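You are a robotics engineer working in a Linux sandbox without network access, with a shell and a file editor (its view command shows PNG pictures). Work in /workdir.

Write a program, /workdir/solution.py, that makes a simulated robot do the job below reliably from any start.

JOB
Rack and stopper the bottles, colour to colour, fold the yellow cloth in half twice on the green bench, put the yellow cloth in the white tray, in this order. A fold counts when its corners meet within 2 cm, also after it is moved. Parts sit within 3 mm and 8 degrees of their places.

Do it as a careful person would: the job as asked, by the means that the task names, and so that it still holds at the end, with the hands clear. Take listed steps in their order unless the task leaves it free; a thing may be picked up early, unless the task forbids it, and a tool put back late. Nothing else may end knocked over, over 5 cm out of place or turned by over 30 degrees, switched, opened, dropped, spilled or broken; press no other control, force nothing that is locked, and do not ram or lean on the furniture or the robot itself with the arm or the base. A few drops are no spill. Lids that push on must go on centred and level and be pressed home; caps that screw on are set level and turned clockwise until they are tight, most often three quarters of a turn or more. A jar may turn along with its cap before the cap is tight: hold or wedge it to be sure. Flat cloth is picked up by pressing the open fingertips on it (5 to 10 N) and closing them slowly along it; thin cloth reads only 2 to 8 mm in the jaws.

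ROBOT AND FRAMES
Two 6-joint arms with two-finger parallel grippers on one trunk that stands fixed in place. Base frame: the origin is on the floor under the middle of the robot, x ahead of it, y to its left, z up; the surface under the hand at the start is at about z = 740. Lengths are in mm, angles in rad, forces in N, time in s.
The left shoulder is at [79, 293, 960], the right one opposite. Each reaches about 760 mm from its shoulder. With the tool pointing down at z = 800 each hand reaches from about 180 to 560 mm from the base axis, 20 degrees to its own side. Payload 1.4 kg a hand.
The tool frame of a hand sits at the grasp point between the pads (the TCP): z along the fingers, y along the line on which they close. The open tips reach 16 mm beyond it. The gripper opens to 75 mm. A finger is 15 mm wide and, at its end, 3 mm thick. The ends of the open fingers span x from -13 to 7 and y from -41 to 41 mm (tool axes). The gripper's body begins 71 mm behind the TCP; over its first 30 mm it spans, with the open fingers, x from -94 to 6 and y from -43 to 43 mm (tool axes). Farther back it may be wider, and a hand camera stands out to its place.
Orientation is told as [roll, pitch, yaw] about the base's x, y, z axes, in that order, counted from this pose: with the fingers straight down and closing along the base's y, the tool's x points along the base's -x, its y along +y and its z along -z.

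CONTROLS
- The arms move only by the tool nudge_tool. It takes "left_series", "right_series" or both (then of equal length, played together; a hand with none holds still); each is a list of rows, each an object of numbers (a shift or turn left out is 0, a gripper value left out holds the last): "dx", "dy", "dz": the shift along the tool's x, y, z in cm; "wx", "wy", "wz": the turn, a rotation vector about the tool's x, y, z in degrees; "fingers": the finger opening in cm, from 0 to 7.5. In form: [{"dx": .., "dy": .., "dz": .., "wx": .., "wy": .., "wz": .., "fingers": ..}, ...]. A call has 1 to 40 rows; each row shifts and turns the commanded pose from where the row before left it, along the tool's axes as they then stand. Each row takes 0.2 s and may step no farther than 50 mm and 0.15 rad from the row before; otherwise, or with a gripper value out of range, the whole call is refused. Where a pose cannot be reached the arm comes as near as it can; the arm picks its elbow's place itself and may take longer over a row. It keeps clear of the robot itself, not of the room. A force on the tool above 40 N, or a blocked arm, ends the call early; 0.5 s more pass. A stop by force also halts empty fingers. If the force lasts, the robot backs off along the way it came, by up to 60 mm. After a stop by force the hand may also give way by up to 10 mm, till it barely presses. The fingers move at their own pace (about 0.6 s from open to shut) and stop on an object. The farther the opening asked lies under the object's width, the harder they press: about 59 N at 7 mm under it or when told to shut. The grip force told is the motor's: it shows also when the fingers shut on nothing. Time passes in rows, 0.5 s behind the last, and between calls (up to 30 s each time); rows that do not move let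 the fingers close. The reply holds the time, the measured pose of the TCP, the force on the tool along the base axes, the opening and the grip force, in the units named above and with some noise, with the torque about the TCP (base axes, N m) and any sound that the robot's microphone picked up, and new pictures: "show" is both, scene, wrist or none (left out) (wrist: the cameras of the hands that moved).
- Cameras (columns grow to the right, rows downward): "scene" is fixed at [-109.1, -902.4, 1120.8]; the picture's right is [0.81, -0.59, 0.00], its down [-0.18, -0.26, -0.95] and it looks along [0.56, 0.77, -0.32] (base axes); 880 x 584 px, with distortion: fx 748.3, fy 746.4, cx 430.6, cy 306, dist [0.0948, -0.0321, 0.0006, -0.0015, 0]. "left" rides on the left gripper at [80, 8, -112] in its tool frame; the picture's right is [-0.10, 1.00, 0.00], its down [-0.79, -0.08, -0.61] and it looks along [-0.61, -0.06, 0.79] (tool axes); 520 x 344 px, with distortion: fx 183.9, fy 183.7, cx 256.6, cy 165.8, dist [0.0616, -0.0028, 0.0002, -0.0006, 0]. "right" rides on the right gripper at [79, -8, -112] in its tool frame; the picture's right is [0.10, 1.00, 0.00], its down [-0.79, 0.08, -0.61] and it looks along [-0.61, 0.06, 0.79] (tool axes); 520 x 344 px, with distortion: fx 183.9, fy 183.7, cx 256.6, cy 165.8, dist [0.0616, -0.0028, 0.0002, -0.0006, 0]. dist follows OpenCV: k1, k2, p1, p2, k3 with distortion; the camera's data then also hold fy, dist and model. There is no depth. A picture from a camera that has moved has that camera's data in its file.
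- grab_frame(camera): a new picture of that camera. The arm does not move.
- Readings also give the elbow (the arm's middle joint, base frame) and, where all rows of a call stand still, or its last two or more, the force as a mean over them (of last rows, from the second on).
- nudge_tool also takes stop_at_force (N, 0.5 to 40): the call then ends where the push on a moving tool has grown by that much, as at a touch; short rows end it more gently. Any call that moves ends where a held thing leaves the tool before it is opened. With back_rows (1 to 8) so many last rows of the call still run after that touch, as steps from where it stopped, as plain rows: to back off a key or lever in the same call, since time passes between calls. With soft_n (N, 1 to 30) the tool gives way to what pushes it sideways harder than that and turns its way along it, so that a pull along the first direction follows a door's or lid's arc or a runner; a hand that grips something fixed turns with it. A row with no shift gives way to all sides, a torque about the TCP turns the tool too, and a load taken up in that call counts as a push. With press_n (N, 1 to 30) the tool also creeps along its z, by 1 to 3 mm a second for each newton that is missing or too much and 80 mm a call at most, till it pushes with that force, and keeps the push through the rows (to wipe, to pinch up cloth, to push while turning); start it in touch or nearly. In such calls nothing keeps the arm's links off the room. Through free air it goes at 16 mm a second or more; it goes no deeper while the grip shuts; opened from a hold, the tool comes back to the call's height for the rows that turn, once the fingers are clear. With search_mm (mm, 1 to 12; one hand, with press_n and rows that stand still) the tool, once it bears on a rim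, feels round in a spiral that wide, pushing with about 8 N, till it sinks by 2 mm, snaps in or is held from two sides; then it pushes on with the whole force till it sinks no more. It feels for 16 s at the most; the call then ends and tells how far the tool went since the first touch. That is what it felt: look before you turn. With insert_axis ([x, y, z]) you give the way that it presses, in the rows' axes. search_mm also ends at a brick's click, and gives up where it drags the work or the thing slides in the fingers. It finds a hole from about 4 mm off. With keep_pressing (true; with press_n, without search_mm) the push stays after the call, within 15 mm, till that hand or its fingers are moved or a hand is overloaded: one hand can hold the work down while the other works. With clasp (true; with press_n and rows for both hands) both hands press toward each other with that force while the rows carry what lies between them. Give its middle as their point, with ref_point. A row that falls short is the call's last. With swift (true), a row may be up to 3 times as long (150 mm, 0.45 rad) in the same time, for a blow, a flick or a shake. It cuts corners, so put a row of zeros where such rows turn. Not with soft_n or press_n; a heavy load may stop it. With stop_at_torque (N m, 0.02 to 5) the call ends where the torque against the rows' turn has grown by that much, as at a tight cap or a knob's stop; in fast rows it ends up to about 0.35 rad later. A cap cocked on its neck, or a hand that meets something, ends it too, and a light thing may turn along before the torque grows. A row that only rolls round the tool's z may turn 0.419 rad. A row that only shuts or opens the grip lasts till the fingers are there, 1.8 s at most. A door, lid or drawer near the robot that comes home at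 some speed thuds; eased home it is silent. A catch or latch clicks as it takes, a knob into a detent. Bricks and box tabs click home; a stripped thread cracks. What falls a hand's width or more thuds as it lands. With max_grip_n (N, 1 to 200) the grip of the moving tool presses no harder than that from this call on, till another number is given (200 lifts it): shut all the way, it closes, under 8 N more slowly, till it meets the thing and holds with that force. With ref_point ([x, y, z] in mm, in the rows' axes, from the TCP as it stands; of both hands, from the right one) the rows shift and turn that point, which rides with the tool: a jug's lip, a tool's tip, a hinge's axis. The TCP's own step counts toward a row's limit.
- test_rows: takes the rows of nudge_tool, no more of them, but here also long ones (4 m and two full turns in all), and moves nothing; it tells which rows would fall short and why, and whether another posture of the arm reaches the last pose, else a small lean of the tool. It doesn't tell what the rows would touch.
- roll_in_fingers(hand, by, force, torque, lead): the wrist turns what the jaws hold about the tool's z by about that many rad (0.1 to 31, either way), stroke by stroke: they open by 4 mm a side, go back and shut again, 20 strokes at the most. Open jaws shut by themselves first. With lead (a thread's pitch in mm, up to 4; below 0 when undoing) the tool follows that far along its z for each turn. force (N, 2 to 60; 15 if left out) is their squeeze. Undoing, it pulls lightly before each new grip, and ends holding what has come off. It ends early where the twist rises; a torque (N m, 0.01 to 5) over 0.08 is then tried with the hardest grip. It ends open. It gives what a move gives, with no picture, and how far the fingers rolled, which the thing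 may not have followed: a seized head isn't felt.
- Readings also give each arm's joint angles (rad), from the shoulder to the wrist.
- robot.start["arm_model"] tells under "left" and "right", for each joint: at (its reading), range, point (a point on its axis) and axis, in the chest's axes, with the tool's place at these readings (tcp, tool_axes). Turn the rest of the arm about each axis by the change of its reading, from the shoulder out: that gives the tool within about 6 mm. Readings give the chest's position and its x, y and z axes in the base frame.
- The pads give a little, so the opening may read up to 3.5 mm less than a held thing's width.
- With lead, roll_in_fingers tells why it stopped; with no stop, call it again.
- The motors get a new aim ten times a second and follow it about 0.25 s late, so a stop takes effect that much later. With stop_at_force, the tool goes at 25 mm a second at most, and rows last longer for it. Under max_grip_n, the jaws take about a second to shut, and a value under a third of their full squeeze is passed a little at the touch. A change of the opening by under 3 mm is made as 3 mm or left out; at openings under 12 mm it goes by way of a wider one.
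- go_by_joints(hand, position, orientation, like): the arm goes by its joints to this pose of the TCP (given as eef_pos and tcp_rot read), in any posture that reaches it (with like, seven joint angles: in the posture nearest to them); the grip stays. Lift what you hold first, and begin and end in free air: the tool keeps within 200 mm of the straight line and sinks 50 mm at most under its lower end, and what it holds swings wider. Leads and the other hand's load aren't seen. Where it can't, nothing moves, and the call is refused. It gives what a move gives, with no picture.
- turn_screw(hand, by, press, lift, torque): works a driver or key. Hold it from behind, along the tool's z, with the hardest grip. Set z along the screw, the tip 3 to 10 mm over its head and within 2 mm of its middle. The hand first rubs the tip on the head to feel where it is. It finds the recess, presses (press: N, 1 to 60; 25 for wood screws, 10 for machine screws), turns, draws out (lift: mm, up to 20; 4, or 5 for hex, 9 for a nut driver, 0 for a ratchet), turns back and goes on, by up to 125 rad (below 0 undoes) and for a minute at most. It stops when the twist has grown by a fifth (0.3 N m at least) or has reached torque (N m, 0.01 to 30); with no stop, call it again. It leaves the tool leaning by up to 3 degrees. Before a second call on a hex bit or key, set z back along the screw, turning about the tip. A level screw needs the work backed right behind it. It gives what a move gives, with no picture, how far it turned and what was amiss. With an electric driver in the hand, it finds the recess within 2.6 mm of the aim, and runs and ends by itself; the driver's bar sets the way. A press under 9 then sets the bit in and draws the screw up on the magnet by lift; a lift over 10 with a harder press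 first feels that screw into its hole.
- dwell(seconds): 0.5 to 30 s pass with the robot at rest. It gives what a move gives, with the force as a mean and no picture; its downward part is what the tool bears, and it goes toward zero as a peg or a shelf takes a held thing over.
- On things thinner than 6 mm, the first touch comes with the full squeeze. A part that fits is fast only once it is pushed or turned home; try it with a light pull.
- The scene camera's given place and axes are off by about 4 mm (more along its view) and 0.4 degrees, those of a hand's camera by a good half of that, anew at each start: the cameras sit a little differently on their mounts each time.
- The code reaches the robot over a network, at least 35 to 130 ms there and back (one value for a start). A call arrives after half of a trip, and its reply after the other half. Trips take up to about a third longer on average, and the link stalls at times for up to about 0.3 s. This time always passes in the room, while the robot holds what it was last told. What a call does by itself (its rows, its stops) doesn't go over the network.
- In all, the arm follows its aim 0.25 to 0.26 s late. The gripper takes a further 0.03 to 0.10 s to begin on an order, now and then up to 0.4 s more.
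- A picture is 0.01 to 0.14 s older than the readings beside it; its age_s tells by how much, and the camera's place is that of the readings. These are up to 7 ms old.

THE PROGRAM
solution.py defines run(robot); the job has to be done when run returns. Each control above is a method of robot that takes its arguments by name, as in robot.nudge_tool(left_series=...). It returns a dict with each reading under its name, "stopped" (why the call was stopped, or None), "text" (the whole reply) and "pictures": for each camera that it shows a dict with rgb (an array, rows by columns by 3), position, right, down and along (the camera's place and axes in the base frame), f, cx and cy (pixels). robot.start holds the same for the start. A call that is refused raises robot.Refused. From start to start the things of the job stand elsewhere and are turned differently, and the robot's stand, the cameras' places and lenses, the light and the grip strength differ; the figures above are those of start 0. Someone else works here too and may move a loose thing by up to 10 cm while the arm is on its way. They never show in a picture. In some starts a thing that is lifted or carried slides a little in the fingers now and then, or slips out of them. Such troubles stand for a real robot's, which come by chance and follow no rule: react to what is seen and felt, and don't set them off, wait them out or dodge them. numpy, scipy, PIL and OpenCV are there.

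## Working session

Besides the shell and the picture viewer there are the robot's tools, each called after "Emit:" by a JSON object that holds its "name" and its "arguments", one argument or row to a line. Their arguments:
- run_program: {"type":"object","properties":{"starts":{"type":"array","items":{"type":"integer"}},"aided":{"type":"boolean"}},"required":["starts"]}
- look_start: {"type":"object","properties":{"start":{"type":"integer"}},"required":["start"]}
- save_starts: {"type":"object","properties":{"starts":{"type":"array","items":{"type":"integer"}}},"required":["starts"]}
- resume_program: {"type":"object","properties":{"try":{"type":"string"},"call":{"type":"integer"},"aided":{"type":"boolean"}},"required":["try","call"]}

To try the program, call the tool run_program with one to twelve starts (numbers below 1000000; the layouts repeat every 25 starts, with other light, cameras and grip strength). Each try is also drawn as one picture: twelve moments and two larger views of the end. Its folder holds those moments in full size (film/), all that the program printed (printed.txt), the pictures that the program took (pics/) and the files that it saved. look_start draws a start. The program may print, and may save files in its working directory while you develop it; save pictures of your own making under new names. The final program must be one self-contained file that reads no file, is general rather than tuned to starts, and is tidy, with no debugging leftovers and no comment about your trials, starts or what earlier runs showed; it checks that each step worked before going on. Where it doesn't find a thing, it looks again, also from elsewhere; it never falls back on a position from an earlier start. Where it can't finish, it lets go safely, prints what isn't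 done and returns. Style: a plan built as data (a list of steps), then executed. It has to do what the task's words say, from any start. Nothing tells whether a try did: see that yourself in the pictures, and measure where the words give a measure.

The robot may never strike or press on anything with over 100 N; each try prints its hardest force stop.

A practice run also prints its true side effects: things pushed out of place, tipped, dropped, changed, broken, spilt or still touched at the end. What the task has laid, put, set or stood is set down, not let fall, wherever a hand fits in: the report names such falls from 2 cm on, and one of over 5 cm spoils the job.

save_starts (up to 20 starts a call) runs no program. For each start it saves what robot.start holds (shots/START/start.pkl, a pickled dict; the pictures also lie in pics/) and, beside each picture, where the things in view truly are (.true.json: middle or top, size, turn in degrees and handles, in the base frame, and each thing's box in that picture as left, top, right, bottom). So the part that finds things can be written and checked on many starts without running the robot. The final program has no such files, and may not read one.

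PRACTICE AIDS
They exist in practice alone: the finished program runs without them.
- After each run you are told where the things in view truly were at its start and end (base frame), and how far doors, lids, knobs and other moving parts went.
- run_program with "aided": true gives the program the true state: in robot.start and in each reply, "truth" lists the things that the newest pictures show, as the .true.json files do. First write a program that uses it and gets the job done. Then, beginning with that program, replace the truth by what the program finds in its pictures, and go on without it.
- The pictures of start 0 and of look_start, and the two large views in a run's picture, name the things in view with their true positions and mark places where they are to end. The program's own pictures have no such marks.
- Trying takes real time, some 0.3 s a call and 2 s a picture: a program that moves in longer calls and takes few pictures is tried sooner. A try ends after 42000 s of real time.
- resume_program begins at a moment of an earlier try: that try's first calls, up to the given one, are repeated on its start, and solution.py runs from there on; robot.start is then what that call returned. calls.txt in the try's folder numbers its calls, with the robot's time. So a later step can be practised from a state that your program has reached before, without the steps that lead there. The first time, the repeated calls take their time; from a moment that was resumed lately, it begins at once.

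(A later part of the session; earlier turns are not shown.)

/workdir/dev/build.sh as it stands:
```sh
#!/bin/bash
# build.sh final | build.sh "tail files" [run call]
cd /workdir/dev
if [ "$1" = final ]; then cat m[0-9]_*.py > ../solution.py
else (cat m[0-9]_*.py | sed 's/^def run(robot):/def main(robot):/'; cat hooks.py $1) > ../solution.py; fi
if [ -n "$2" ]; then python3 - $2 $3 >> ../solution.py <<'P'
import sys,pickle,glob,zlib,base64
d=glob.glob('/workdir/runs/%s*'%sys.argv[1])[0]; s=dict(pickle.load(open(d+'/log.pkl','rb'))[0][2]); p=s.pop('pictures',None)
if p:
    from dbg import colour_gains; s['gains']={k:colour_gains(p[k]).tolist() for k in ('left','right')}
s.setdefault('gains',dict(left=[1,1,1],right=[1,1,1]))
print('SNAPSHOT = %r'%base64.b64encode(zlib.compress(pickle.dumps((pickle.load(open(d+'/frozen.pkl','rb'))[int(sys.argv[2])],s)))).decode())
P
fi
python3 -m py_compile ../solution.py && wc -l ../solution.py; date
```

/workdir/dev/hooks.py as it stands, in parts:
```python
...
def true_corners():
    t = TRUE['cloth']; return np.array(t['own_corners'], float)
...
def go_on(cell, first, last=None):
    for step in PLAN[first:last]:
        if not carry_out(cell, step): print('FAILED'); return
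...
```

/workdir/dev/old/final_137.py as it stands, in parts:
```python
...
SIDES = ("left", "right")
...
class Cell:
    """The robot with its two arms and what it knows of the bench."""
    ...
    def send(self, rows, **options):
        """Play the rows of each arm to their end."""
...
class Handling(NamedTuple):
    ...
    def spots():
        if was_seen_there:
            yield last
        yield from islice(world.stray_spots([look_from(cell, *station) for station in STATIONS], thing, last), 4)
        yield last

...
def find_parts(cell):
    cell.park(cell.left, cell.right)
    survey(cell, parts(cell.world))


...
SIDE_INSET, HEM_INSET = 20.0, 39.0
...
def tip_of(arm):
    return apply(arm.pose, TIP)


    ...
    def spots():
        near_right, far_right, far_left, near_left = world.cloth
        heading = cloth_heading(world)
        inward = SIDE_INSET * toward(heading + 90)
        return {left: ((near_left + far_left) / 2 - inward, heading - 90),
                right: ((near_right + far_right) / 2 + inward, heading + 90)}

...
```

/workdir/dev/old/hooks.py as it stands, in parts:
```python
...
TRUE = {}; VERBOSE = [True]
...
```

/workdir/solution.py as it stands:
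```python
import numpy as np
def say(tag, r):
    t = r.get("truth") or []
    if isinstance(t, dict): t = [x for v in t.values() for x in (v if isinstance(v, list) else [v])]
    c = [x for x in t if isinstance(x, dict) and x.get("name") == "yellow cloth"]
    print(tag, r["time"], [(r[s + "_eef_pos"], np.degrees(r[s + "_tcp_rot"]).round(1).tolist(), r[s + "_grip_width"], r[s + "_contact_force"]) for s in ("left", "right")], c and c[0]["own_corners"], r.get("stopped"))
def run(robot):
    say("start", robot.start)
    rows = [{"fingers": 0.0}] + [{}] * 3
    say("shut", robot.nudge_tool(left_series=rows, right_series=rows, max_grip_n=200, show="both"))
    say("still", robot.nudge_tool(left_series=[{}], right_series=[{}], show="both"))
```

Emit:
{"name": "resume_program", "arguments": {
  "try": "137_start16",
  "call": 288,
  "aided": true
}}

```text
start 16: the program ran to its end; ended at 486 s after 2 calls; force stops 0; side effects: bottle cloth is still touched; picture: runs/143_start16/film.png
truly, at the start (base frame, mm): bottle rack middle [440.0, 260.0, 753.0], turned -90.0 degrees; red density bottle middle [628.0, 177.0, 783.0], turned -91.0 degrees; red stopper middle [559.0, 249.0, 765.0], turned -91.0 degrees; blue density bottle middle [630.0, 320.0, 783.0], turned -91.0 degrees; blue stopper middle [558.0, 177.0, 765.0], turned -91.0 degrees; black density bottle middle [629.0, 249.0, 783.0], turned -91.0 degrees; black stopper middle [560.0, 321.0, 765.0], turned -91.0 degrees; yellow cloth middle [514.0, -60.0, 741.0], its own corners [[367.0, -226.0, 741.0], [664.0, -229.0, 742.0], [662.0, 110.0, 741.0], [364.0, 106.0, 746.0]], 100% lying open; green bench top [520.0, -60.0, 740.0], turned -90.0 degrees; cloth tray top [510.0, -390.0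, 744.0], turned -90.0 degrees; white tray middle [510.0, -390.0, 752.0], turned -90.0 degrees
truly, at the end (base frame, mm): bottle rack middle [441.0, 260.0, 753.0], turned -90.0 degrees; red density bottle middle [445.0, 332.0, 789.0], turned -118.0 degrees; blue density bottle middle [446.0, 260.0, 789.0], turned -54.0 degrees; blue stopper middle [446.0, 260.0, 835.0], turned -84.0 degrees; black density bottle middle [445.0, 187.0, 789.0], turned -101.0 degrees; black stopper middle [445.0, 187.0, 835.0], turned -125.0 degrees; yellow cloth middle [513.0, -58.0, 742.0], its own corners [[383.0, -228.0, 741.0], [645.0, -227.0, 742.0], [639.0, 112.0, 741.0], [381.0, 110.0, 745.0]], 89% lying open; green bench top [520.0, -60.0, 740.0], turned -90.0 degrees; cloth tray top [510.0, -390.0, 744.0], turned -90.0 degrees; white tray middle [510.0, -390.0, 752.0], turned -90.0 degrees; bottle tray middle [599.0, 249.0, 748.0], turned -91.0 degrees; density bottle leaflet middle [797.0, -50.0, 873.0], turned -87.0 degrees; cell head middle [712.0, -479.0, 477.0], turned -60.0 degrees
start 479.2 [([513.4, 81.8, 758.7], [1.5, -9.8, -92.3], 42.1, [1.6, -2.0, 8.6]), ([515.7, -199.8, 758.8], [-3.1, -9.6, 90.7], 42.1, [2.7, -0.2, 8.6])] [[367.0, -226.0, 741.0], [664.0, -229.0, 742.0], [661.0, 110.0, 741.0], [364.0, 106.0, 746.0]] None
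shut 485.4 [([512.8, 80.7, 758.4], [1.3, -10.2, -92.3], 1.8, [-1.0, 0.7, 8.2]), ([513.4, -199.7, 758.3], [-2.7, -9.7, 90.3], 2.9, [1.7, 1.2, 9.0])] [[383.0, -228.0, 741.0], [645.0, -227.0, 742.0], [639.0, 112.0, 741.0], [381.0, 110.0, 745.0]] None
still 486.3 [([512.8, 80.7, 758.4], [1.3, -10.2, -92.3], 1.8, [-2.3, 0.7, 7.8]), ([513.4, -199.7, 758.3], [-2.7, -9.7, 90.3], 2.9, [2.5, -0.2, 8.9])] [[383.0, -228.0, 741.0], [645.0, -227.0, 742.0], [639.0, 112.0, 741.0], [381.0, 110.0, 745.0]] None
```

```bash
cd /workdir; ls runs/143_start16/pics | tail; python3 - <<'E'
import cv2,numpy as np,glob,os
ims=[]
fs=sorted(glob.glob('runs/143_start16/pics/*_left.png'))[-1]
for f in ('runs/137_start16/pics/331_left.png',fs,'runs/137_start16/pics/324_right.png',fs.replace('left','right')):
    I=cv2.resize(cv2.imread(f)[60:260,140:380],None,fx=3,fy=3,interpolation=cv2.INTER_CUBIC); cv2.putText(I,f[-26:],(5,20),0,0.6,(0,0,255),2); ims.append(I)
cv2.imwrite('pics/a.png',np.vstack([np.hstack(ims[k:k+2]) for k in range(0,len(ims),2)]))
E
for d in runs/135_start2{75,76,77,78,79}; do grep -A2 -m1 "grip<shut_on_cloth" $d/printed.txt | grep -E "CLOTH" | cut -c1-100; done; sed -n 286,300p runs/137_start16/calls.txt | tr '\n' ' '
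```

```text
334_right.json
334_right.png
334_scene.json
334_scene.png
335_left.json
335_left.png
335_right.json
335_right.png
335_scene.json
335_scene.png
   CLOTH [[388, -332, 741], [653, -328, 742], [646, 12, 741], [384, 7, 745]] 
   CLOTH [[384, -179, 741], [645, -178, 742], [642, 161, 741], [379, 159, 745]] 
   CLOTH [[382, -229, 741], [645, -228, 742], [642, 111, 741], [379, 109, 746]] 
   CLOTH [[382, -279, 741], [645, -280, 743], [644, 59, 741], [382, 59, 746]] 
   CLOTH [[384, -230, 741], [647, -228, 742], [642, 111, 741], [379, 109, 746]] 
286 477.0 s nudge_tool 287 477.9 s nudge_tool 288 479.2 s nudge_tool 289 485.4 s nudge_tool 290 486.9 s nudge_tool 291 488.1 s nudge_tool 292 490.9 s nudge_tool 293 492.8 s nudge_tool 294 493.8 s nudge_tool 295 495.3 s nudge_tool 296 497.1 s nudge_tool 297 499.2 s nudge_tool 298 502.3 s nudge_tool 299 503.8 s nudge_tool 300 506.9 s nudge_tool 
```

View /workdir/pics/a.png

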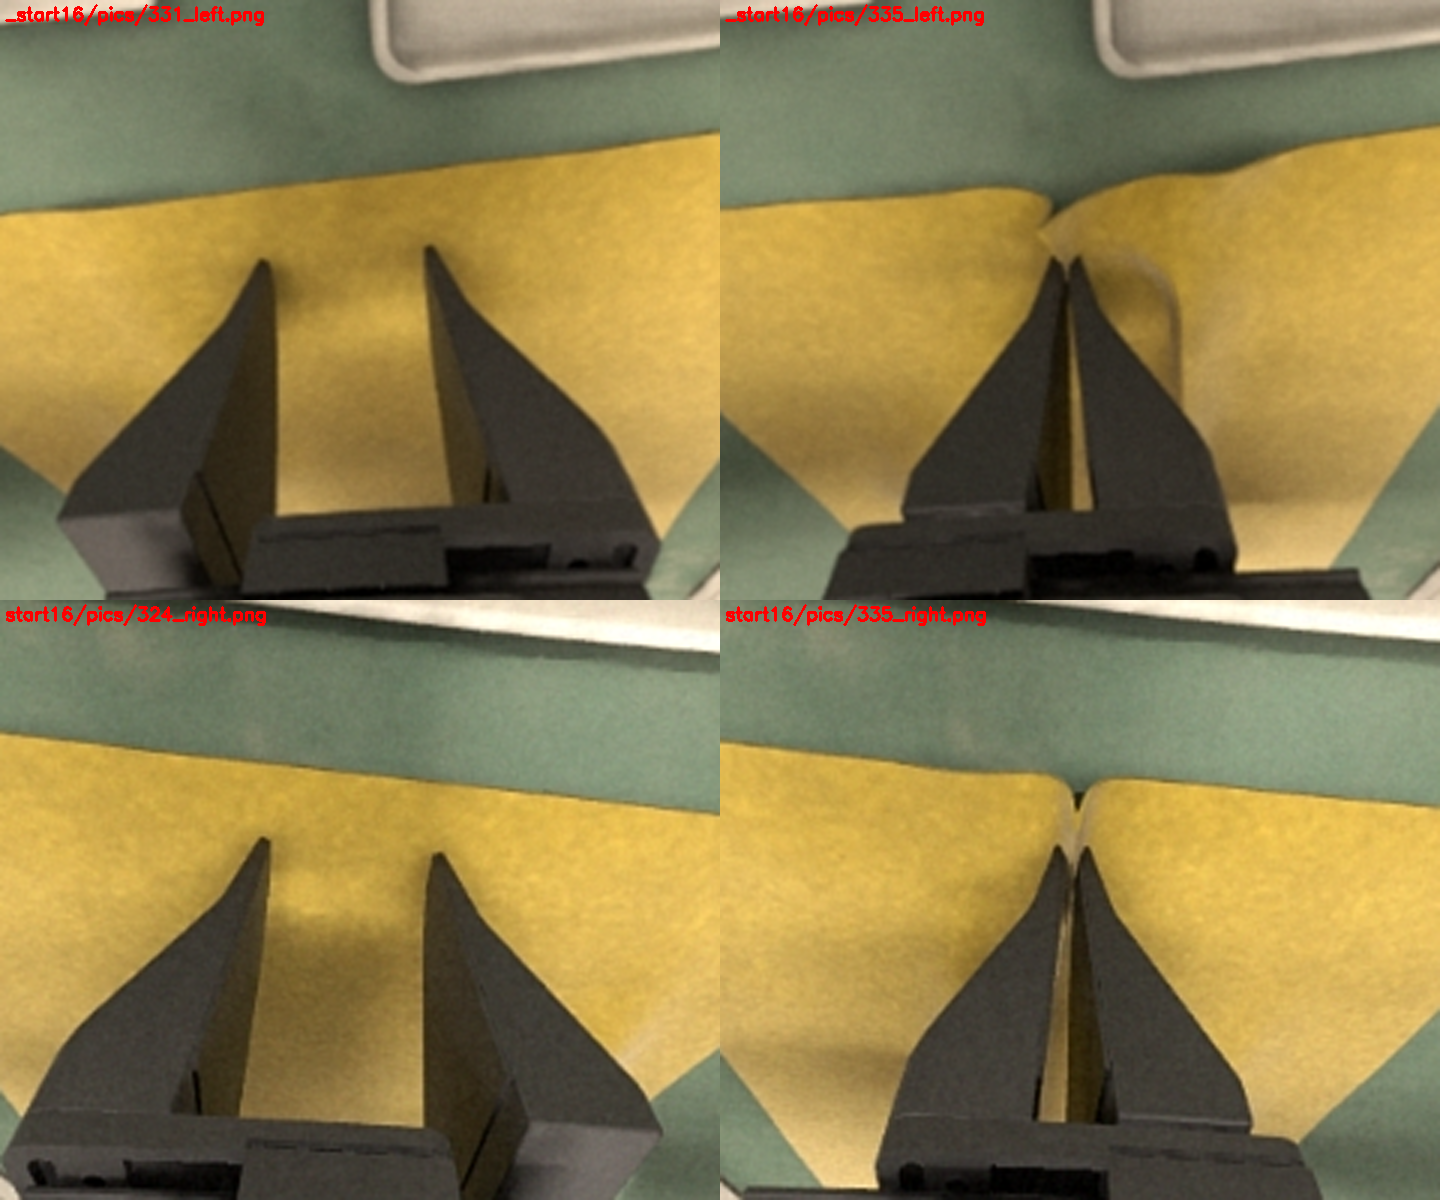

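```bash
cd /workdir/dev; cp old/final_137.py ../solution.py; cat m.sh c1.py c.sh; tail -22 hooks.py; sed -n '/^def fold_lengthwise/,/^def fold_across/p' m6_cloth.py | head -12
```

```text
#!/bin/bash
# m.sh "tails" "{start: dict(...), ...}"  : per-start parameters (dev only), keyed by the scene camera's place
cd /workdir/dev; python3 - "$2" > par.py <<'P'
import sys,pickle
d=eval(sys.argv[1]); T={round(float(pickle.load(open('/workdir/shots/%d/start.pkl'%n,'rb'))['pictures']['scene']['position'][0]),1):v for n,v in d.items()}
print('PAR = {}\n_run0 = run\ndef run(robot):\n    T = %r\n    if "SNAPSHOT" not in globals(): PAR.update(T[min(T, key=lambda k: abs(k - robot.start["pictures"]["scene"]["position"][0]))])\n    else: PAR.update(list(T.values())[0])\n    print("RESULT", PAR); _run0(robot)'%T)
P
./build.sh "par.py $1" $3 $4
def main(robot):
    cell = Cell(robot); find_parts(cell); go_on(cell, 7)
#!/bin/bash
# one line per start for cloth runs
python3 - "$@" <<'Q'
import sys,glob,re,numpy as np
for r in sys.argv[1:]:
  for d in sorted(glob.glob('/workdir/runs/%s*'%r), key=lambda d:int(d.split('start')[1])):
    t=open(d+'/printed.txt').read().replace('np.float64',''); o=[d.split('/')[-1].replace('_start','/')]
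    m=re.search(r'RESULT (\{.*\})',t); o.append(m.group(1).replace("'",'').replace(' ','') if m else '')
    for m in list(re.finditer(r'RESULT half.*rel \[\[(-?\d+),(-?\d+),.*?\],\[(-?\d+),(-?\d+),.*?\],\[(-?\d+),(-?\d+)',t))[:1]:
        v=list(map(int,m.groups())); o.append('f1 R%d,%d L%d,%d'%(v[2]-v[0],v[3]-v[1],v[4],v[5]))
    for m in re.finditer(r'RESULT inset (.*)',t):
        v=np.array(eval(m[1])); o.append('in%.0f,%.0f'%(v[[0,3],0].mean(),v[[0,3],1].mean()))
    for m in re.finditer(r'RESULT pinch 2 .*\]\] (\S+) (\d+) true (.*)',t):
        v=np.array(eval(m[3])); o.append('p %.0f,%.0f/%.0f,%.0f w%s'%(v[[0,3],0].mean(),(v[0,1]-v[3,1])/2,v[1:3,0].mean(),(v[1,1]-v[2,1])/2,m[1]))
    o+=['s%s'%m[1] for m in re.finditer(r'RESULT scoop (\S+)',t)]
    w=re.findall(r'RESULT way .* (\S+)\n',t)
    if w: o[-1]+='>'+w[-1]
    for k in ('quarter','end'):
        for m in list(re.finditer(r'RESULT %s(.*)rel (\S+) FAR (\d+)'%k,t))[:1]:
            o.append('%s %s'%(k[0].upper(),m[3])+' '+re.sub(r',-?\d+\]',']',m[2])[1:-1]+(' h%.0f'%float(re.search(r'\] (\S+) at',m[1])[1]) if k=='quarter' else ''))
    o+= [l[9:100] for l in t.split('\n') if re.search('^Trying|Error|^Not done|FAILED|MOVED',l)][:2]
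    print(' | '.join(o))
Q
    z = tip_of(arm); _ridge0(cell, arm)
    if 'cloth' in TRUE: print('RESULT stage', arm.width, tip_of(arm) - z, (true_corners() - TRUE['flat'])[:, :2].round().astype(int).tolist())
_shut0 = shut_on_cloth
def shut_on_cloth(cell, arms):
    second = sys._getframe(1).f_code.co_name == 'lay_across' and 'cloth' in TRUE
    if second: t0 = TRUE.get('flat', true_corners())
    _shut0(cell, arms)
    if second: print('RESULT pinch 2 [[0]]', cell.right.width, 10, 'true', (true_corners() - t0)[:, :2].round().astype(int).tolist())
    else: print('RESULT shut', [a.width for a in arms])
_carry0 = carry_out
def carry_out(cell, step):
    print('=====', step.name); return _carry0(cell, step)
def go_on(cell, first, last=None):
    for step in PLAN[first:last]:
        if not carry_out(cell, step): print('FAILED'); return
def run(robot):
    LOG.append(('start', 0, robot.start))
    try: main(robot)
    except Exception: traceback.print_exc(file=sys.stdout)
    finally:
        pickle.dump(LOG, open('log.pkl', 'wb')); pickle.dump(FROZEN, open('frozen.pkl', 'wb')); print('real time %.0f' % (time.time() - T0))
        print('\n' * 3000)
def fold_lengthwise(cell):
    """With both hands, lift the cloth by its middle line and lay it down with the crease toward the robot."""
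    world, left, right = cell.world, cell.left, cell.right

    def spots():
        near_right, far_right, far_left, near_left = world.cloth
        heading = cloth_heading(world)
        inward = SIDE_INSET * toward(heading + 90)
        return {left: ((near_left + far_left) / 2 - inward, heading - 90),
                right: ((near_right + far_right) / 2 + inward, heading + 90)}

    def course(arm, point, heading, tilt):
```

```bash
cd /workdir/dev; cat > a1.py <<'E'
_press0 = press_on; OFF = {}
def press_on(cell, spots, tilts, opening, force):
    if len(tilts) == 1: return _press0(cell, spots, tilts, opening, force)
    def moved():
        return {a: (p + np.array([OFF[a.side][0], OFF[a.side][1] * (-1 if a.side == 'left' else 1)]), h) for a, (p, h) in spots().items()}
    _press0(cell, moved, tilts, opening, force)
    C = true_corners()
    for a, (i, j) in ((cell.left, (3, 2)), (cell.right, (0, 1))):
        est = spots()[a][0]; d = tip_of(a)[:2] - est
        print('RESULT spot', a.side, 'dx %.1f inset %.1f tilt %d' % (d[0], SIDE_INSET + d[1] * (-1 if a.side == 'left' else 1), tilts[a]))
    TRUE['open'] = C
_shut1 = shut_on_cloth
def shut_on_cloth(cell, arms):
    _shut1(cell, arms)
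    if len(arms) == 2:
        cell.send({a: [{}] for a in arms}, show='wrist')
        for a in arms: cv2.imwrite('pinch_%s.png' % a.side, np.asarray(cell.reply['pictures'][a.side]['rgb'])[..., ::-1])
        print('RESULT drawn', (true_corners() - TRUE['open'])[:, :2].round().astype(int).tolist())
def main(robot):
    rng = np.random.default_rng(int(abs(robot.start['pictures']['scene']['position'][0]) * 10))
    for s in SIDES: OFF[s] = rng.uniform(-5.5, 5.5), rng.uniform(-7, 9)
    cell = Cell(robot); find_parts(cell); go_on(cell, 7, 10)
E
cat > a1v.py <<'E'
import sys,glob,re,cv2,numpy as np
rows=[]
for r in sys.argv[1:]:
  for d in sorted(glob.glob('/workdir/runs/%s_*'%r)):
    t=open(d+'/printed.txt').read()
    for s in ('left','right'):
        m=re.findall(r'RESULT spot %s dx (\S+) inset (\S+) tilt (\d+)'%s,t); I=cv2.imread(d+'/pinch_%s.png'%s)
        if m and I is not None:
            q=re.search(r'RESULT quarter.*FAR (\d+)',t)
            rows.append((s,float(m[-1][0]),I[95:185,195:325],'%s%s x%s i%.0f t%s Q%s'%(d[-3:],s[0],m[-1][0],float(m[-1][1]),m[-1][2],q and q[1])))
rows.sort(key=lambda r:r[:2]); ims=[]
for _,_,I,l in rows:
    I=cv2.resize(I,None,fx=2,fy=2,interpolation=cv2.INTER_CUBIC); cv2.putText(I,l,(2,14),0,0.5,(0,0,200),2); ims.append(I)
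while len(ims)%6: ims.append(ims[0]*0)
cv2.imwrite('/workdir/pics/a.png',np.vstack([np.hstack(ims[k:k+6]) for k in range(0,len(ims),6)]))
E
./build.sh a1.py
```

```text
2110 ../solution.py
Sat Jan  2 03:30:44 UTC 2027
```

Emit:
{"name": "run_program", "arguments": {
  "starts": [400,401,402,403,404,405,406,407,408,409,410,411],
  "aided": true
}}

```text
start 400: the program ran to its end; ended at 163 s after 86 calls; force stops 0; side effects: none; picture: runs/144_start400/film.png
truly, at the start (base frame, mm): bottle rack middle [440.0, 160.0, 753.0], turned -90.0 degrees; red density bottle middle [638.0, 95.0, 783.0], turned -90.0 degrees; red stopper middle [569.0, 167.0, 765.0], turned -90.0 degrees; blue density bottle middle [639.0, 239.0, 783.0], turned -90.0 degrees; blue stopper middle [568.0, 95.0, 765.0], turned -90.0 degrees; black density bottle middle [639.0, 167.0, 783.0], turned -90.0 degrees; black stopper middle [569.0, 239.0, 765.0], turned -90.0 degrees; yellow cloth middle [514.0, -160.0, 741.0], its own corners [[367.0, -326.0, 741.0], [664.0, -329.0, 742.0], [662.0, 10.0, 741.0], [364.0, 6.0, 746.0]], 100% lying open; green bench top [520.0, -160.0, 740.0], turned -90.0 degrees; cloth tray top [510.0, -490.0, 744.0], turned -90.0 degrees
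truly, at the end (base frame, mm): bottle rack middle [440.0, 160.0, 753.0], turned -90.0 degrees; red density bottle middle [638.0, 95.0, 783.0], turned -90.0 degrees; red stopper middle [569.0, 167.0, 765.0], turned -90.0 degrees; blue density bottle middle [639.0, 239.0, 783.0], turned -90.0 degrees; blue stopper middle [568.0, 95.0, 765.0], turned -90.0 degrees; black density bottle middle [639.0, 167.0, 783.0], turned -90.0 degrees; black stopper middle [569.0, 239.0, 765.0], turned -90.0 degrees; yellow cloth middle [389.0, -222.0, 745.0], its own corners [[483.0, -182.0, 742.0], [486.0, -186.0, 741.0], [491.0, -178.0, 744.0], [488.0, -179.0, 743.0]], 27% lying open; green bench top [520.0, -160.0, 740.0], turned -90.0 degrees; cloth tray top [510.0, -490.0, 744.0], turned -90.0 degrees; white tray middle [510.0, -490.0, 752.0], turned -90.0 degrees

start 401: the program ran to its end; ended at 196 s after 98 calls; force stops 0; side effects: none; picture: runs/144_start401/film.png
truly, at the start (base frame, mm): bottle rack middle [440.0, 310.0, 753.0], turned -90.0 degrees; red density bottle middle [626.0, 237.0, 783.0], turned -90.0 degrees; red stopper middle [556.0, 309.0, 765.0], turned -90.0 degrees; blue density bottle middle [626.0, 381.0, 783.0], turned -90.0 degrees; blue stopper middle [556.0, 237.0, 765.0], turned -90.0 degrees; black density bottle middle [626.0, 309.0, 783.0], turned -90.0 degrees; black stopper middle [556.0, 381.0, 765.0], turned -90.0 degrees; yellow cloth middle [514.0, -10.0, 741.0], its own corners [[367.0, -176.0, 741.0], [664.0, -179.0, 742.0], [662.0, 160.0, 741.0], [364.0, 156.0, 746.0]], 100% lying open; green bench top [520.0, -10.0, 740.0], turned -90.0 degrees; cloth tray top [510.0, -340.0, 744.0], turned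 -90.0 degrees; white tray middle [510.0, -340.0, 752.0], turned -90.0 degrees
truly, at the end (base frame, mm): bottle rack middle [440.0, 310.0, 753.0], turned -90.0 degrees; red density bottle middle [626.0, 237.0, 783.0], turned -90.0 degrees; red stopper middle [556.0, 309.0, 765.0], turned -90.0 degrees; blue density bottle middle [626.0, 381.0, 783.0], turned -90.0 degrees; blue stopper middle [556.0, 237.0, 765.0], turned -90.0 degrees; black density bottle middle [626.0, 309.0, 783.0], turned -90.0 degrees; black stopper middle [556.0, 381.0, 765.0], turned -90.0 degrees; yellow cloth middle [390.0, -71.0, 744.0], its own corners [[485.0, -29.0, 742.0], [488.0, -33.0, 741.0], [489.0, -25.0, 745.0], [487.0, -25.0, 744.0]], 27% lying open; green bench top [520.0, -10.0, 740.0], turned -90.0 degrees; cloth tray top [510.0, -340.0, 744.0], turned -90.0 degrees; white tray middle [510.0, -340.0, 752.0], turned -90.0 degrees; bottle tray middle [596.0, 309.0, 748.0], turned -90.0 degrees

start 402: the program ran to its end; ended at 184 s after 98 calls; force stops 0; side effects: none; picture: runs/144_start402/film.png
truly, at the start (base frame, mm): bottle rack middle [440.0, 260.0, 753.0], turned -90.0 degrees; red density bottle middle [637.0, 177.0, 783.0], turned -90.0 degrees; red stopper middle [568.0, 249.0, 765.0], turned -90.0 degrees; blue density bottle middle [638.0, 321.0, 783.0], turned -90.0 degrees; blue stopper middle [567.0, 177.0, 765.0], turned -90.0 degrees; black density bottle middle [638.0, 249.0, 783.0], turned -90.0 degrees; black stopper middle [568.0, 321.0, 765.0], turned -90.0 degrees; yellow cloth middle [514.0, -60.0, 741.0], its own corners [[367.0, -226.0, 741.0], [664.0, -229.0, 742.0], [662.0, 110.0, 741.0], [364.0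, 106.0, 746.0]], 100% lying open; green bench top [520.0, -60.0, 740.0], turned -90.0 degrees; cloth tray top [510.0, -390.0, 744.0], turned -90.0 degrees
truly, at the end (base frame, mm): bottle rack middle [440.0, 260.0, 753.0], turned -90.0 degrees; red density bottle middle [637.0, 177.0, 783.0], turned -90.0 degrees; red stopper middle [568.0, 249.0, 765.0], turned -90.0 degrees; blue density bottle middle [638.0, 321.0, 783.0], turned -90.0 degrees; blue stopper middle [567.0, 177.0, 765.0], turned -90.0 degrees; black density bottle middle [638.0, 249.0, 783.0], turned -90.0 degrees; black stopper middle [568.0, 321.0, 765.0], turned -90.0 degrees; yellow cloth middle [390.0, -128.0, 745.0], its own corners [[484.0, -89.0, 743.0], [488.0, -93.0, 741.0], [489.0, -80.0, 745.0], [485.0, -83.0, 743.0]], 27% lying open; green bench top [520.0, -60.0, 740.0], turned -90.0 degrees; cloth tray top [510.0, -390.0, 744.0], turned -90.0 degrees; white tray middle [510.0, -390.0, 752.0], turned -90.0 degrees

start 403: the program ran to its end; ended at 166 s after 88 calls; force stops 0; side effects: none; picture: runs/144_start403/film.png
truly, at the start (base frame, mm): bottle rack middle [440.0, 210.0, 753.0], turned -90.0 degrees; red density bottle middle [641.0, 131.0, 783.0], turned -86.0 degrees; red stopper middle [566.0, 198.0, 765.0], turned -86.0 degrees; blue density bottle middle [631.0, 275.0, 783.0], turned -86.0 degrees; blue stopper middle [571.0, 126.0, 765.0], turned -86.0 degrees; black density bottle middle [636.0, 203.0, 783.0], turned -86.0 degrees; black stopper middle [561.0, 270.0, 765.0], turned -86.0 degrees; yellow cloth middle [514.0, -110.0, 741.0], its own corners [[367.0, -276.0, 741.0], [664.0, -279.0, 742.0], [662.0, 60.0, 741.0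], [364.0, 56.0, 746.0]], 100% lying open; green bench top [520.0, -110.0, 740.0], turned -90.0 degrees; cloth tray top [510.0, -440.0, 744.0], turned -90.0 degrees
truly, at the end (base frame, mm): bottle rack middle [440.0, 210.0, 753.0], turned -90.0 degrees; red density bottle middle [641.0, 131.0, 783.0], turned -86.0 degrees; red stopper middle [566.0, 198.0, 765.0], turned -86.0 degrees; blue density bottle middle [631.0, 275.0, 783.0], turned -86.0 degrees; blue stopper middle [571.0, 126.0, 765.0], turned -86.0 degrees; black density bottle middle [636.0, 203.0, 783.0], turned -86.0 degrees; black stopper middle [561.0, 270.0, 765.0], turned -86.0 degrees; yellow cloth middle [371.0, -182.0, 751.0], its own corners [[456.0, -120.0, 741.0], [414.0, -176.0, 741.0], [448.0, -117.0, 742.0], [422.0, -100.0, 741.0]], 26% lying open; green bench top [520.0, -110.0, 740.0], turned -90.0 degrees; cloth tray top [510.0, -440.0, 744.0], turned -90.0 degrees; white tray middle [510.0, -440.0, 752.0], turned -90.0 degrees

start 404: the program ran to its end; ended at 178 s after 96 calls; force stops 0; side effects: none; picture: runs/144_start404/film.png
truly, at the start (base frame, mm): bottle rack middle [440.0, 260.0, 753.0], turned -90.0 degrees; red density bottle middle [624.0, 176.0, 783.0], turned -89.0 degrees; red stopper middle [553.0, 247.0, 765.0], turned -89.0 degrees; blue density bottle middle [622.0, 320.0, 783.0], turned -89.0 degrees; blue stopper middle [554.0, 175.0, 765.0], turned -89.0 degrees; black density bottle middle [623.0, 248.0, 783.0], turned -89.0 degrees; black stopper middle [552.0, 319.0, 765.0], turned -89.0 degrees; yellow cloth middle [514.0, -60.0, 741.0], its own corners [[367.0, -226.0, 741.0], [664.0, -229.0, 742.0], [662.0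, 110.0, 741.0], [364.0, 106.0, 746.0]], 100% lying open; green bench top [520.0, -60.0, 740.0], turned -90.0 degrees; cloth tray top [510.0, -390.0, 744.0], turned -90.0 degrees
truly, at the end (base frame, mm): bottle rack middle [440.0, 260.0, 753.0], turned -90.0 degrees; red density bottle middle [624.0, 176.0, 783.0], turned -89.0 degrees; red stopper middle [553.0, 247.0, 765.0], turned -89.0 degrees; blue density bottle middle [622.0, 320.0, 783.0], turned -89.0 degrees; blue stopper middle [554.0, 175.0, 765.0], turned -89.0 degrees; black density bottle middle [623.0, 248.0, 783.0], turned -89.0 degrees; black stopper middle [552.0, 319.0, 765.0], turned -89.0 degrees; yellow cloth middle [393.0, -123.0, 745.0], its own corners [[487.0, -83.0, 742.0], [490.0, -87.0, 741.0], [493.0, -77.0, 745.0], [491.0, -80.0, 743.0]], 26% lying open; green bench top [520.0, -60.0, 740.0], turned -90.0 degrees; cloth tray top [510.0, -390.0, 744.0], turned -90.0 degrees; white tray middle [510.0, -390.0, 752.0], turned -90.0 degrees

start 405: the program ran to its end; ended at 195 s after 96 calls; force stops 0; side effects: none; picture: runs/144_start405/film.png
truly, at the start (base frame, mm): bottle rack middle [440.0, 360.0, 753.0], turned -90.0 degrees; red density bottle middle [620.0, 288.0, 783.0], turned -90.0 degrees; red stopper middle [550.0, 360.0, 765.0], turned -90.0 degrees; blue density bottle middle [620.0, 432.0, 783.0], turned -90.0 degrees; blue stopper middle [550.0, 288.0, 765.0], turned -90.0 degrees; black density bottle middle [620.0, 360.0, 783.0], turned -90.0 degrees; black stopper middle [550.0, 432.0, 765.0], turned -90.0 degrees; yellow cloth middle [514.0, 40.0, 741.0], its own corners [[367.0, -126.0, 741.0], [664.0, -129.0, 742.0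], [662.0, 210.0, 741.0], [364.0, 206.0, 746.0]], 100% lying open; green bench top [520.0, 40.0, 740.0], turned -90.0 degrees; cloth tray top [510.0, -290.0, 744.0], turned -90.0 degrees; white tray middle [510.0, -290.0, 752.0], turned -90.0 degrees
truly, at the end (base frame, mm): bottle rack middle [440.0, 360.0, 753.0], turned -90.0 degrees; red density bottle middle [620.0, 288.0, 783.0], turned -90.0 degrees; red stopper middle [550.0, 360.0, 765.0], turned -90.0 degrees; blue density bottle middle [620.0, 432.0, 783.0], turned -90.0 degrees; blue stopper middle [550.0, 288.0, 765.0], turned -90.0 degrees; black density bottle middle [620.0, 360.0, 783.0], turned -90.0 degrees; black stopper middle [550.0, 432.0, 765.0], turned -90.0 degrees; yellow cloth middle [377.0, -26.0, 745.0], its own corners [[459.0, 34.0, 742.0], [464.0, 26.0, 741.0], [470.0, 34.0, 744.0], [467.0, 34.0, 743.0]], 26% lying open; green bench top [520.0, 40.0, 740.0], turned -90.0 degrees; cloth tray top [510.0, -290.0, 744.0], turned -90.0 degrees; white tray middle [510.0, -290.0, 752.0], turned -90.0 degrees; bottle tray middle [590.0, 360.0, 748.0], turned -90.0 degrees

start 406: the program ran to its end; ended at 165 s after 84 calls; force stops 0; side effects: none; picture: runs/144_start406/film.png
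truly, at the start (base frame, mm): bottle rack middle [440.0, 310.0, 753.0], turned -90.0 degrees; red density bottle middle [626.0, 231.0, 783.0], turned -89.0 degrees; red stopper middle [555.0, 303.0, 765.0], turned -89.0 degrees; blue density bottle middle [624.0, 375.0, 783.0], turned -89.0 degrees; blue stopper middle [556.0, 231.0, 765.0], turned -89.0 degrees; black density bottle middle [625.0, 303.0, 783.0], turned -89.0 degrees; black stopper middle [554.0, 375.0, 765.0], turned -89.0 degrees; yellow cloth middle [514.0, -10.0, 741.0], its own corners [[367.0, -176.0, 741.0], [664.0, -179.0, 742.0], [662.0, 160.0, 741.0], [364.0, 156.0, 746.0]], 100% lying open; green bench top [520.0, -10.0, 740.0], turned -90.0 degrees; cloth tray top [510.0, -340.0, 744.0], turned -90.0 degrees; white tray middle [510.0, -340.0, 752.0], turned -90.0 degrees
truly, at the end (base frame, mm): bottle rack middle [440.0, 310.0, 753.0], turned -90.0 degrees; red density bottle middle [626.0, 231.0, 783.0], turned -89.0 degrees; red stopper middle [555.0, 303.0, 765.0], turned -89.0 degrees; blue density bottle middle [624.0, 375.0, 783.0], turned -89.0 degrees; blue stopper middle [556.0, 231.0, 765.0], turned -89.0 degrees; black density bottle middle [625.0, 303.0, 783.0], turned -89.0 degrees; black stopper middle [554.0, 375.0, 765.0], turned -89.0 degrees; yellow cloth middle [388.0, -66.0, 745.0], its own corners [[477.0, -18.0, 742.0], [481.0, -23.0, 741.0], [487.0, -18.0, 744.0], [485.0, -19.0, 742.0]], 27% lying open; green bench top [520.0, -10.0, 740.0], turned -90.0 degrees; cloth tray top [510.0, -340.0, 744.0], turned -90.0 degrees; white tray middle [510.0, -340.0, 752.0], turned -90.0 degrees; bottle tray middle [595.0, 303.0, 748.0], turned -89.0 degrees

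start 407: the program ran to its end; ended at 221 s after 110 calls; force stops 0; side effects: none; picture: runs/144_start407/film.png
truly, at the start (base frame, mm): bottle rack middle [440.0, 360.0, 753.0], turned -90.0 degrees; red density bottle middle [622.0, 281.0, 783.0], turned -92.0 degrees; red stopper middle [554.0, 355.0, 765.0], turned -92.0 degrees; blue density bottle middle [626.0, 425.0, 783.0], turned -92.0 degrees; blue stopper middle [552.0, 284.0, 765.0], turned -92.0 degrees; black density bottle middle [624.0, 353.0, 783.0], turned -92.0 degrees; black stopper middle [556.0, 427.0, 765.0], turned -92.0 degrees; yellow cloth middle [514.0, 40.0, 741.0], its own corners [[367.0, -126.0, 741.0], [664.0, -129.0, 742.0], [662.0, 210.0, 741.0], [364.0, 206.0, 746.0]], 100% lying open; green bench top [520.0, 40.0, 740.0], turned -90.0 degrees; cloth tray top [510.0, -290.0, 744.0], turned -90.0 degrees; white tray middle [510.0, -290.0, 752.0], turned -90.0 degrees
truly, at the end (base frame, mm): bottle rack middle [440.0, 360.0, 753.0], turned -90.0 degrees; red density bottle middle [622.0, 281.0, 783.0], turned -92.0 degrees; red stopper middle [554.0, 355.0, 765.0], turned -92.0 degrees; blue density bottle middle [626.0, 425.0, 783.0], turned -92.0 degrees; blue stopper middle [552.0, 284.0, 765.0], turned -92.0 degrees; black density bottle middle [624.0, 353.0, 783.0], turned -92.0 degrees; black stopper middle [556.0, 427.0, 765.0], turned -92.0 degrees; yellow cloth middle [384.0, -13.0, 744.0], its own corners [[479.0, 32.0, 744.0], [482.0, 29.0, 741.0], [471.0, 51.0, 743.0], [468.0, 49.0, 742.0]], 28% lying open; green bench top [520.0, 40.0, 740.0], turned -90.0 degrees; cloth tray top [510.0, -290.0, 744.0], turned -90.0 degrees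; white tray middle [510.0, -290.0, 752.0], turned -90.0 degrees; bottle tray middle [594.0, 354.0, 748.0], turned -92.0 degrees

start 408: the program ran to its end; ended at 184 s after 98 calls; force stops 0; side effects: none; picture: runs/144_start408/film.png
truly, at the start (base frame, mm): bottle rack middle [440.0, 210.0, 753.0], turned -90.0 degrees; red density bottle middle [632.0, 119.0, 783.0], turned -90.0 degrees; red stopper middle [562.0, 191.0, 765.0], turned -90.0 degrees; blue density bottle middle [631.0, 263.0, 783.0], turned -90.0 degrees; blue stopper middle [562.0, 119.0, 765.0], turned -90.0 degrees; black density bottle middle [632.0, 191.0, 783.0], turned -90.0 degrees; black stopper middle [561.0, 263.0, 765.0], turned -90.0 degrees; yellow cloth middle [514.0, -110.0, 741.0], its own corners [[367.0, -276.0, 741.0], [664.0, -279.0, 742.0], [662.0, 60.0, 741.0], [364.0, 56.0, 746.0]], 100% lying open; green bench top [520.0, -110.0, 740.0], turned -90.0 degrees; cloth tray top [510.0, -440.0, 744.0], turned -90.0 degrees; white tray middle [510.0, -440.0, 752.0], turned -90.0 degrees
truly, at the end (base frame, mm): bottle rack middle [440.0, 210.0, 753.0], turned -90.0 degrees; red density bottle middle [632.0, 119.0, 783.0], turned -90.0 degrees; red stopper middle [562.0, 191.0, 765.0], turned -90.0 degrees; blue density bottle middle [631.0, 263.0, 783.0], turned -90.0 degrees; blue stopper middle [562.0, 119.0, 765.0], turned -90.0 degrees; black density bottle middle [632.0, 191.0, 783.0], turned -90.0 degrees; black stopper middle [561.0, 263.0, 765.0], turned -90.0 degrees; yellow cloth middle [373.0, -176.0, 745.0], its own corners [[449.0, -112.0, 743.0], [457.0, -118.0, 741.0], [473.0, -122.0, 741.0], [460.0, -116.0,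 742.0]], 27% lying open; green bench top [520.0, -110.0, 740.0], turned -90.0 degrees; cloth tray top [510.0, -440.0, 744.0], turned -90.0 degrees; white tray middle [510.0, -440.0, 752.0], turned -90.0 degrees

start 409: the program ran to its end; ended at 173 s after 92 calls; force stops 0; side effects: none; picture: runs/144_start409/film.png
truly, at the start (base frame, mm): bottle rack middle [440.0, 310.0, 753.0], turned -90.0 degrees; red density bottle middle [639.0, 221.0, 783.0], turned -87.0 degrees; red stopper middle [565.0, 289.0, 765.0], turned -87.0 degrees; blue density bottle middle [631.0, 365.0, 783.0], turned -87.0 degrees; blue stopper middle [569.0, 217.0, 765.0], turned -87.0 degrees; black density bottle middle [635.0, 293.0, 783.0], turned -87.0 degrees; black stopper middle [561.0, 361.0, 765.0], turned -87.0 degrees; yellow cloth middle [514.0, -10.0, 741.0], its own corners [[367.0, -176.0, 741.0], [664.0, -179.0, 742.0], [662.0, 160.0, 741.0], [364.0, 156.0, 746.0]], 100% lying open; green bench top [520.0, -10.0, 740.0], turned -90.0 degrees; cloth tray top [510.0, -340.0, 744.0], turned -90.0 degrees; white tray middle [510.0, -340.0, 752.0], turned -90.0 degrees
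truly, at the end (base frame, mm): bottle rack middle [440.0, 310.0, 753.0], turned -90.0 degrees; red density bottle middle [639.0, 221.0, 783.0], turned -87.0 degrees; red stopper middle [565.0, 289.0, 765.0], turned -87.0 degrees; blue density bottle middle [631.0, 365.0, 783.0], turned -87.0 degrees; blue stopper middle [569.0, 217.0, 765.0], turned -87.0 degrees; black density bottle middle [635.0, 293.0, 783.0], turned -87.0 degrees; black stopper middle [561.0, 361.0, 765.0], turned -87.0 degrees; yellow cloth middle [388.0, -78.0, 745.0], its own corners [[475.0, -26.0, 742.0], [479.0, -33.0, 741.0], [491.0, -37.0, 742.0], [486.0, -34.0, 741.0]], 27% lying open; green bench top [520.0, -10.0, 740.0], turned -90.0 degrees; cloth tray top [510.0, -340.0, 744.0], turned -90.0 degrees; white tray middle [510.0, -340.0, 752.0], turned -90.0 degrees

start 410: the program ran to its end; ended at 180 s after 98 calls; force stops 0; side effects: none; picture: runs/144_start410/film.png
truly, at the start (base frame, mm): bottle rack middle [440.0, 260.0, 753.0], turned -90.0 degrees; red density bottle middle [639.0, 187.0, 783.0], turned -89.0 degrees; red stopper middle [567.0, 257.0, 765.0], turned -89.0 degrees; blue density bottle middle [635.0, 331.0, 783.0], turned -89.0 degrees; blue stopper middle [569.0, 185.0, 765.0], turned -89.0 degrees; black density bottle middle [637.0, 259.0, 783.0], turned -89.0 degrees; black stopper middle [565.0, 329.0, 765.0], turned -89.0 degrees; yellow cloth middle [514.0, -60.0, 741.0], its own corners [[367.0, -226.0, 741.0], [664.0, -229.0, 742.0], [662.0, 110.0, 741.0], [364.0, 106.0, 746.0]], 100% lying open; green bench top [520.0, -60.0, 740.0], turned -90.0 degrees; cloth tray top [510.0, -390.0, 744.0], turned -90.0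 degrees; bottle tray middle [607.0, 258.0, 748.0], turned -89.0 degrees
truly, at the end (base frame, mm): bottle rack middle [440.0, 260.0, 753.0], turned -90.0 degrees; red density bottle middle [639.0, 187.0, 783.0], turned -89.0 degrees; red stopper middle [567.0, 257.0, 765.0], turned -89.0 degrees; blue density bottle middle [635.0, 331.0, 783.0], turned -89.0 degrees; blue stopper middle [569.0, 185.0, 765.0], turned -89.0 degrees; black density bottle middle [637.0, 259.0, 783.0], turned -89.0 degrees; black stopper middle [565.0, 329.0, 765.0], turned -89.0 degrees; yellow cloth middle [390.0, -131.0, 745.0], its own corners [[482.0, -88.0, 742.0], [485.0, -92.0, 741.0], [490.0, -83.0, 744.0], [487.0, -86.0, 743.0]], 27% lying open; green bench top [520.0, -60.0, 740.0], turned -90.0 degrees; cloth tray top [510.0, -390.0, 744.0], turned -90.0 degrees; white tray middle [510.0, -390.0, 752.0], turned -90.0 degrees

start 411: the program ran to its end; ended at 160 s after 88 calls; force stops 0; side effects: none; picture: runs/144_start411/film.png
truly, at the start (base frame, mm): bottle rack middle [440.0, 260.0, 753.0], turned -90.0 degrees; red density bottle middle [630.0, 167.0, 783.0], turned -89.0 degrees; red stopper middle [559.0, 238.0, 765.0], turned -89.0 degrees; blue density bottle middle [627.0, 311.0, 783.0], turned -89.0 degrees; blue stopper middle [560.0, 166.0, 765.0], turned -89.0 degrees; black density bottle middle [629.0, 239.0, 783.0], turned -89.0 degrees; black stopper middle [557.0, 310.0, 765.0], turned -89.0 degrees; yellow cloth middle [514.0, -60.0, 741.0], its own corners [[367.0, -226.0, 741.0], [664.0, -229.0, 742.0], [662.0, 110.0, 741.0], [364.0, 106.0, 746.0]], 100% lying open; green bench top [520.0, -60.0, 740.0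], turned -90.0 degrees; cloth tray top [510.0, -390.0, 744.0], turned -90.0 degrees
truly, at the end (base frame, mm): bottle rack middle [440.0, 260.0, 753.0], turned -90.0 degrees; red density bottle middle [630.0, 167.0, 783.0], turned -89.0 degrees; red stopper middle [559.0, 238.0, 765.0], turned -89.0 degrees; blue density bottle middle [627.0, 311.0, 783.0], turned -89.0 degrees; blue stopper middle [560.0, 166.0, 765.0], turned -89.0 degrees; black density bottle middle [629.0, 239.0, 783.0], turned -89.0 degrees; black stopper middle [557.0, 310.0, 765.0], turned -89.0 degrees; yellow cloth middle [393.0, -123.0, 746.0], its own corners [[482.0, -73.0, 742.0], [489.0, -81.0, 741.0], [495.0, -81.0, 743.0], [482.0, -66.0, 743.0]], 27% lying open; green bench top [520.0, -60.0, 740.0], turned -90.0 degrees; cloth tray top [510.0, -390.0, 744.0], turned -90.0 degrees; white tray middle [510.0, -390.0, 752.0], turned -90.0 degrees
```

```bash
cd /workdir/dev; ./c.sh 144 | cut -c1-200; python3 a1v.py 144
```

```text
144/400 |  | f1 R5,-2 L3,0 | in37,2 | Q 10 [-5,-3],[-2,-7],[3,1] h-25
144/401 |  | f1 R4,-3 L2,0 | in37,2 | Q 9 [-2,-4],[1,-8],[2,0] h-24
144/402 |  | f1 R6,-2 L3,1 | in36,2 | Q 14 [-1,-6],[3,-10],[4,3] h-24
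144/403 |  | f1 R8,-8 L19,-7 | in28,10 | Q 76 [34,-20],[-8,-76],[26,-17] h-17
144/404 |  | f1 R6,-2 L2,1 | in35,1 | Q 11 [-4,-3],[-1,-7],[2,3] h-24
144/405 |  | f1 R6,-1 L3,1 | in34,-0 | Q 11 [-8,0],[-3,-8],[3,0] h-16
144/406 |  | f1 R6,-2 L3,0 | in38,1 | Q 10 [-8,1],[-4,-4],[2,1] h-23
144/407 |  | f1 R296,1 L286,7 | in39,3 | Q 25 [11,-17],[14,-20],[3,2] h-15 |  fold the cloth in half: the fingers did not get hold of the cloth. |  fold the cloth in half: the cloth does not lie folde
144/408 |  | f1 R8,-1 L2,1 | in32,-2 | Q 26 [-11,4],[-3,-2],[13,-6] h-16
144/409 |  | f1 R6,-1 L3,0 | in32,-0 | Q 19 [-11,8],[-7,1],[5,-3] h-24
144/410 |  | f1 R4,-2 L1,1 | in37,2 | Q 11 [-5,-2],[-2,-6],[3,3] h-23
144/411 |  | f1 R7,-3 L6,-1 | in32,0 | Q 20 [0,-7],[7,-15],[13,-15] h-22
```

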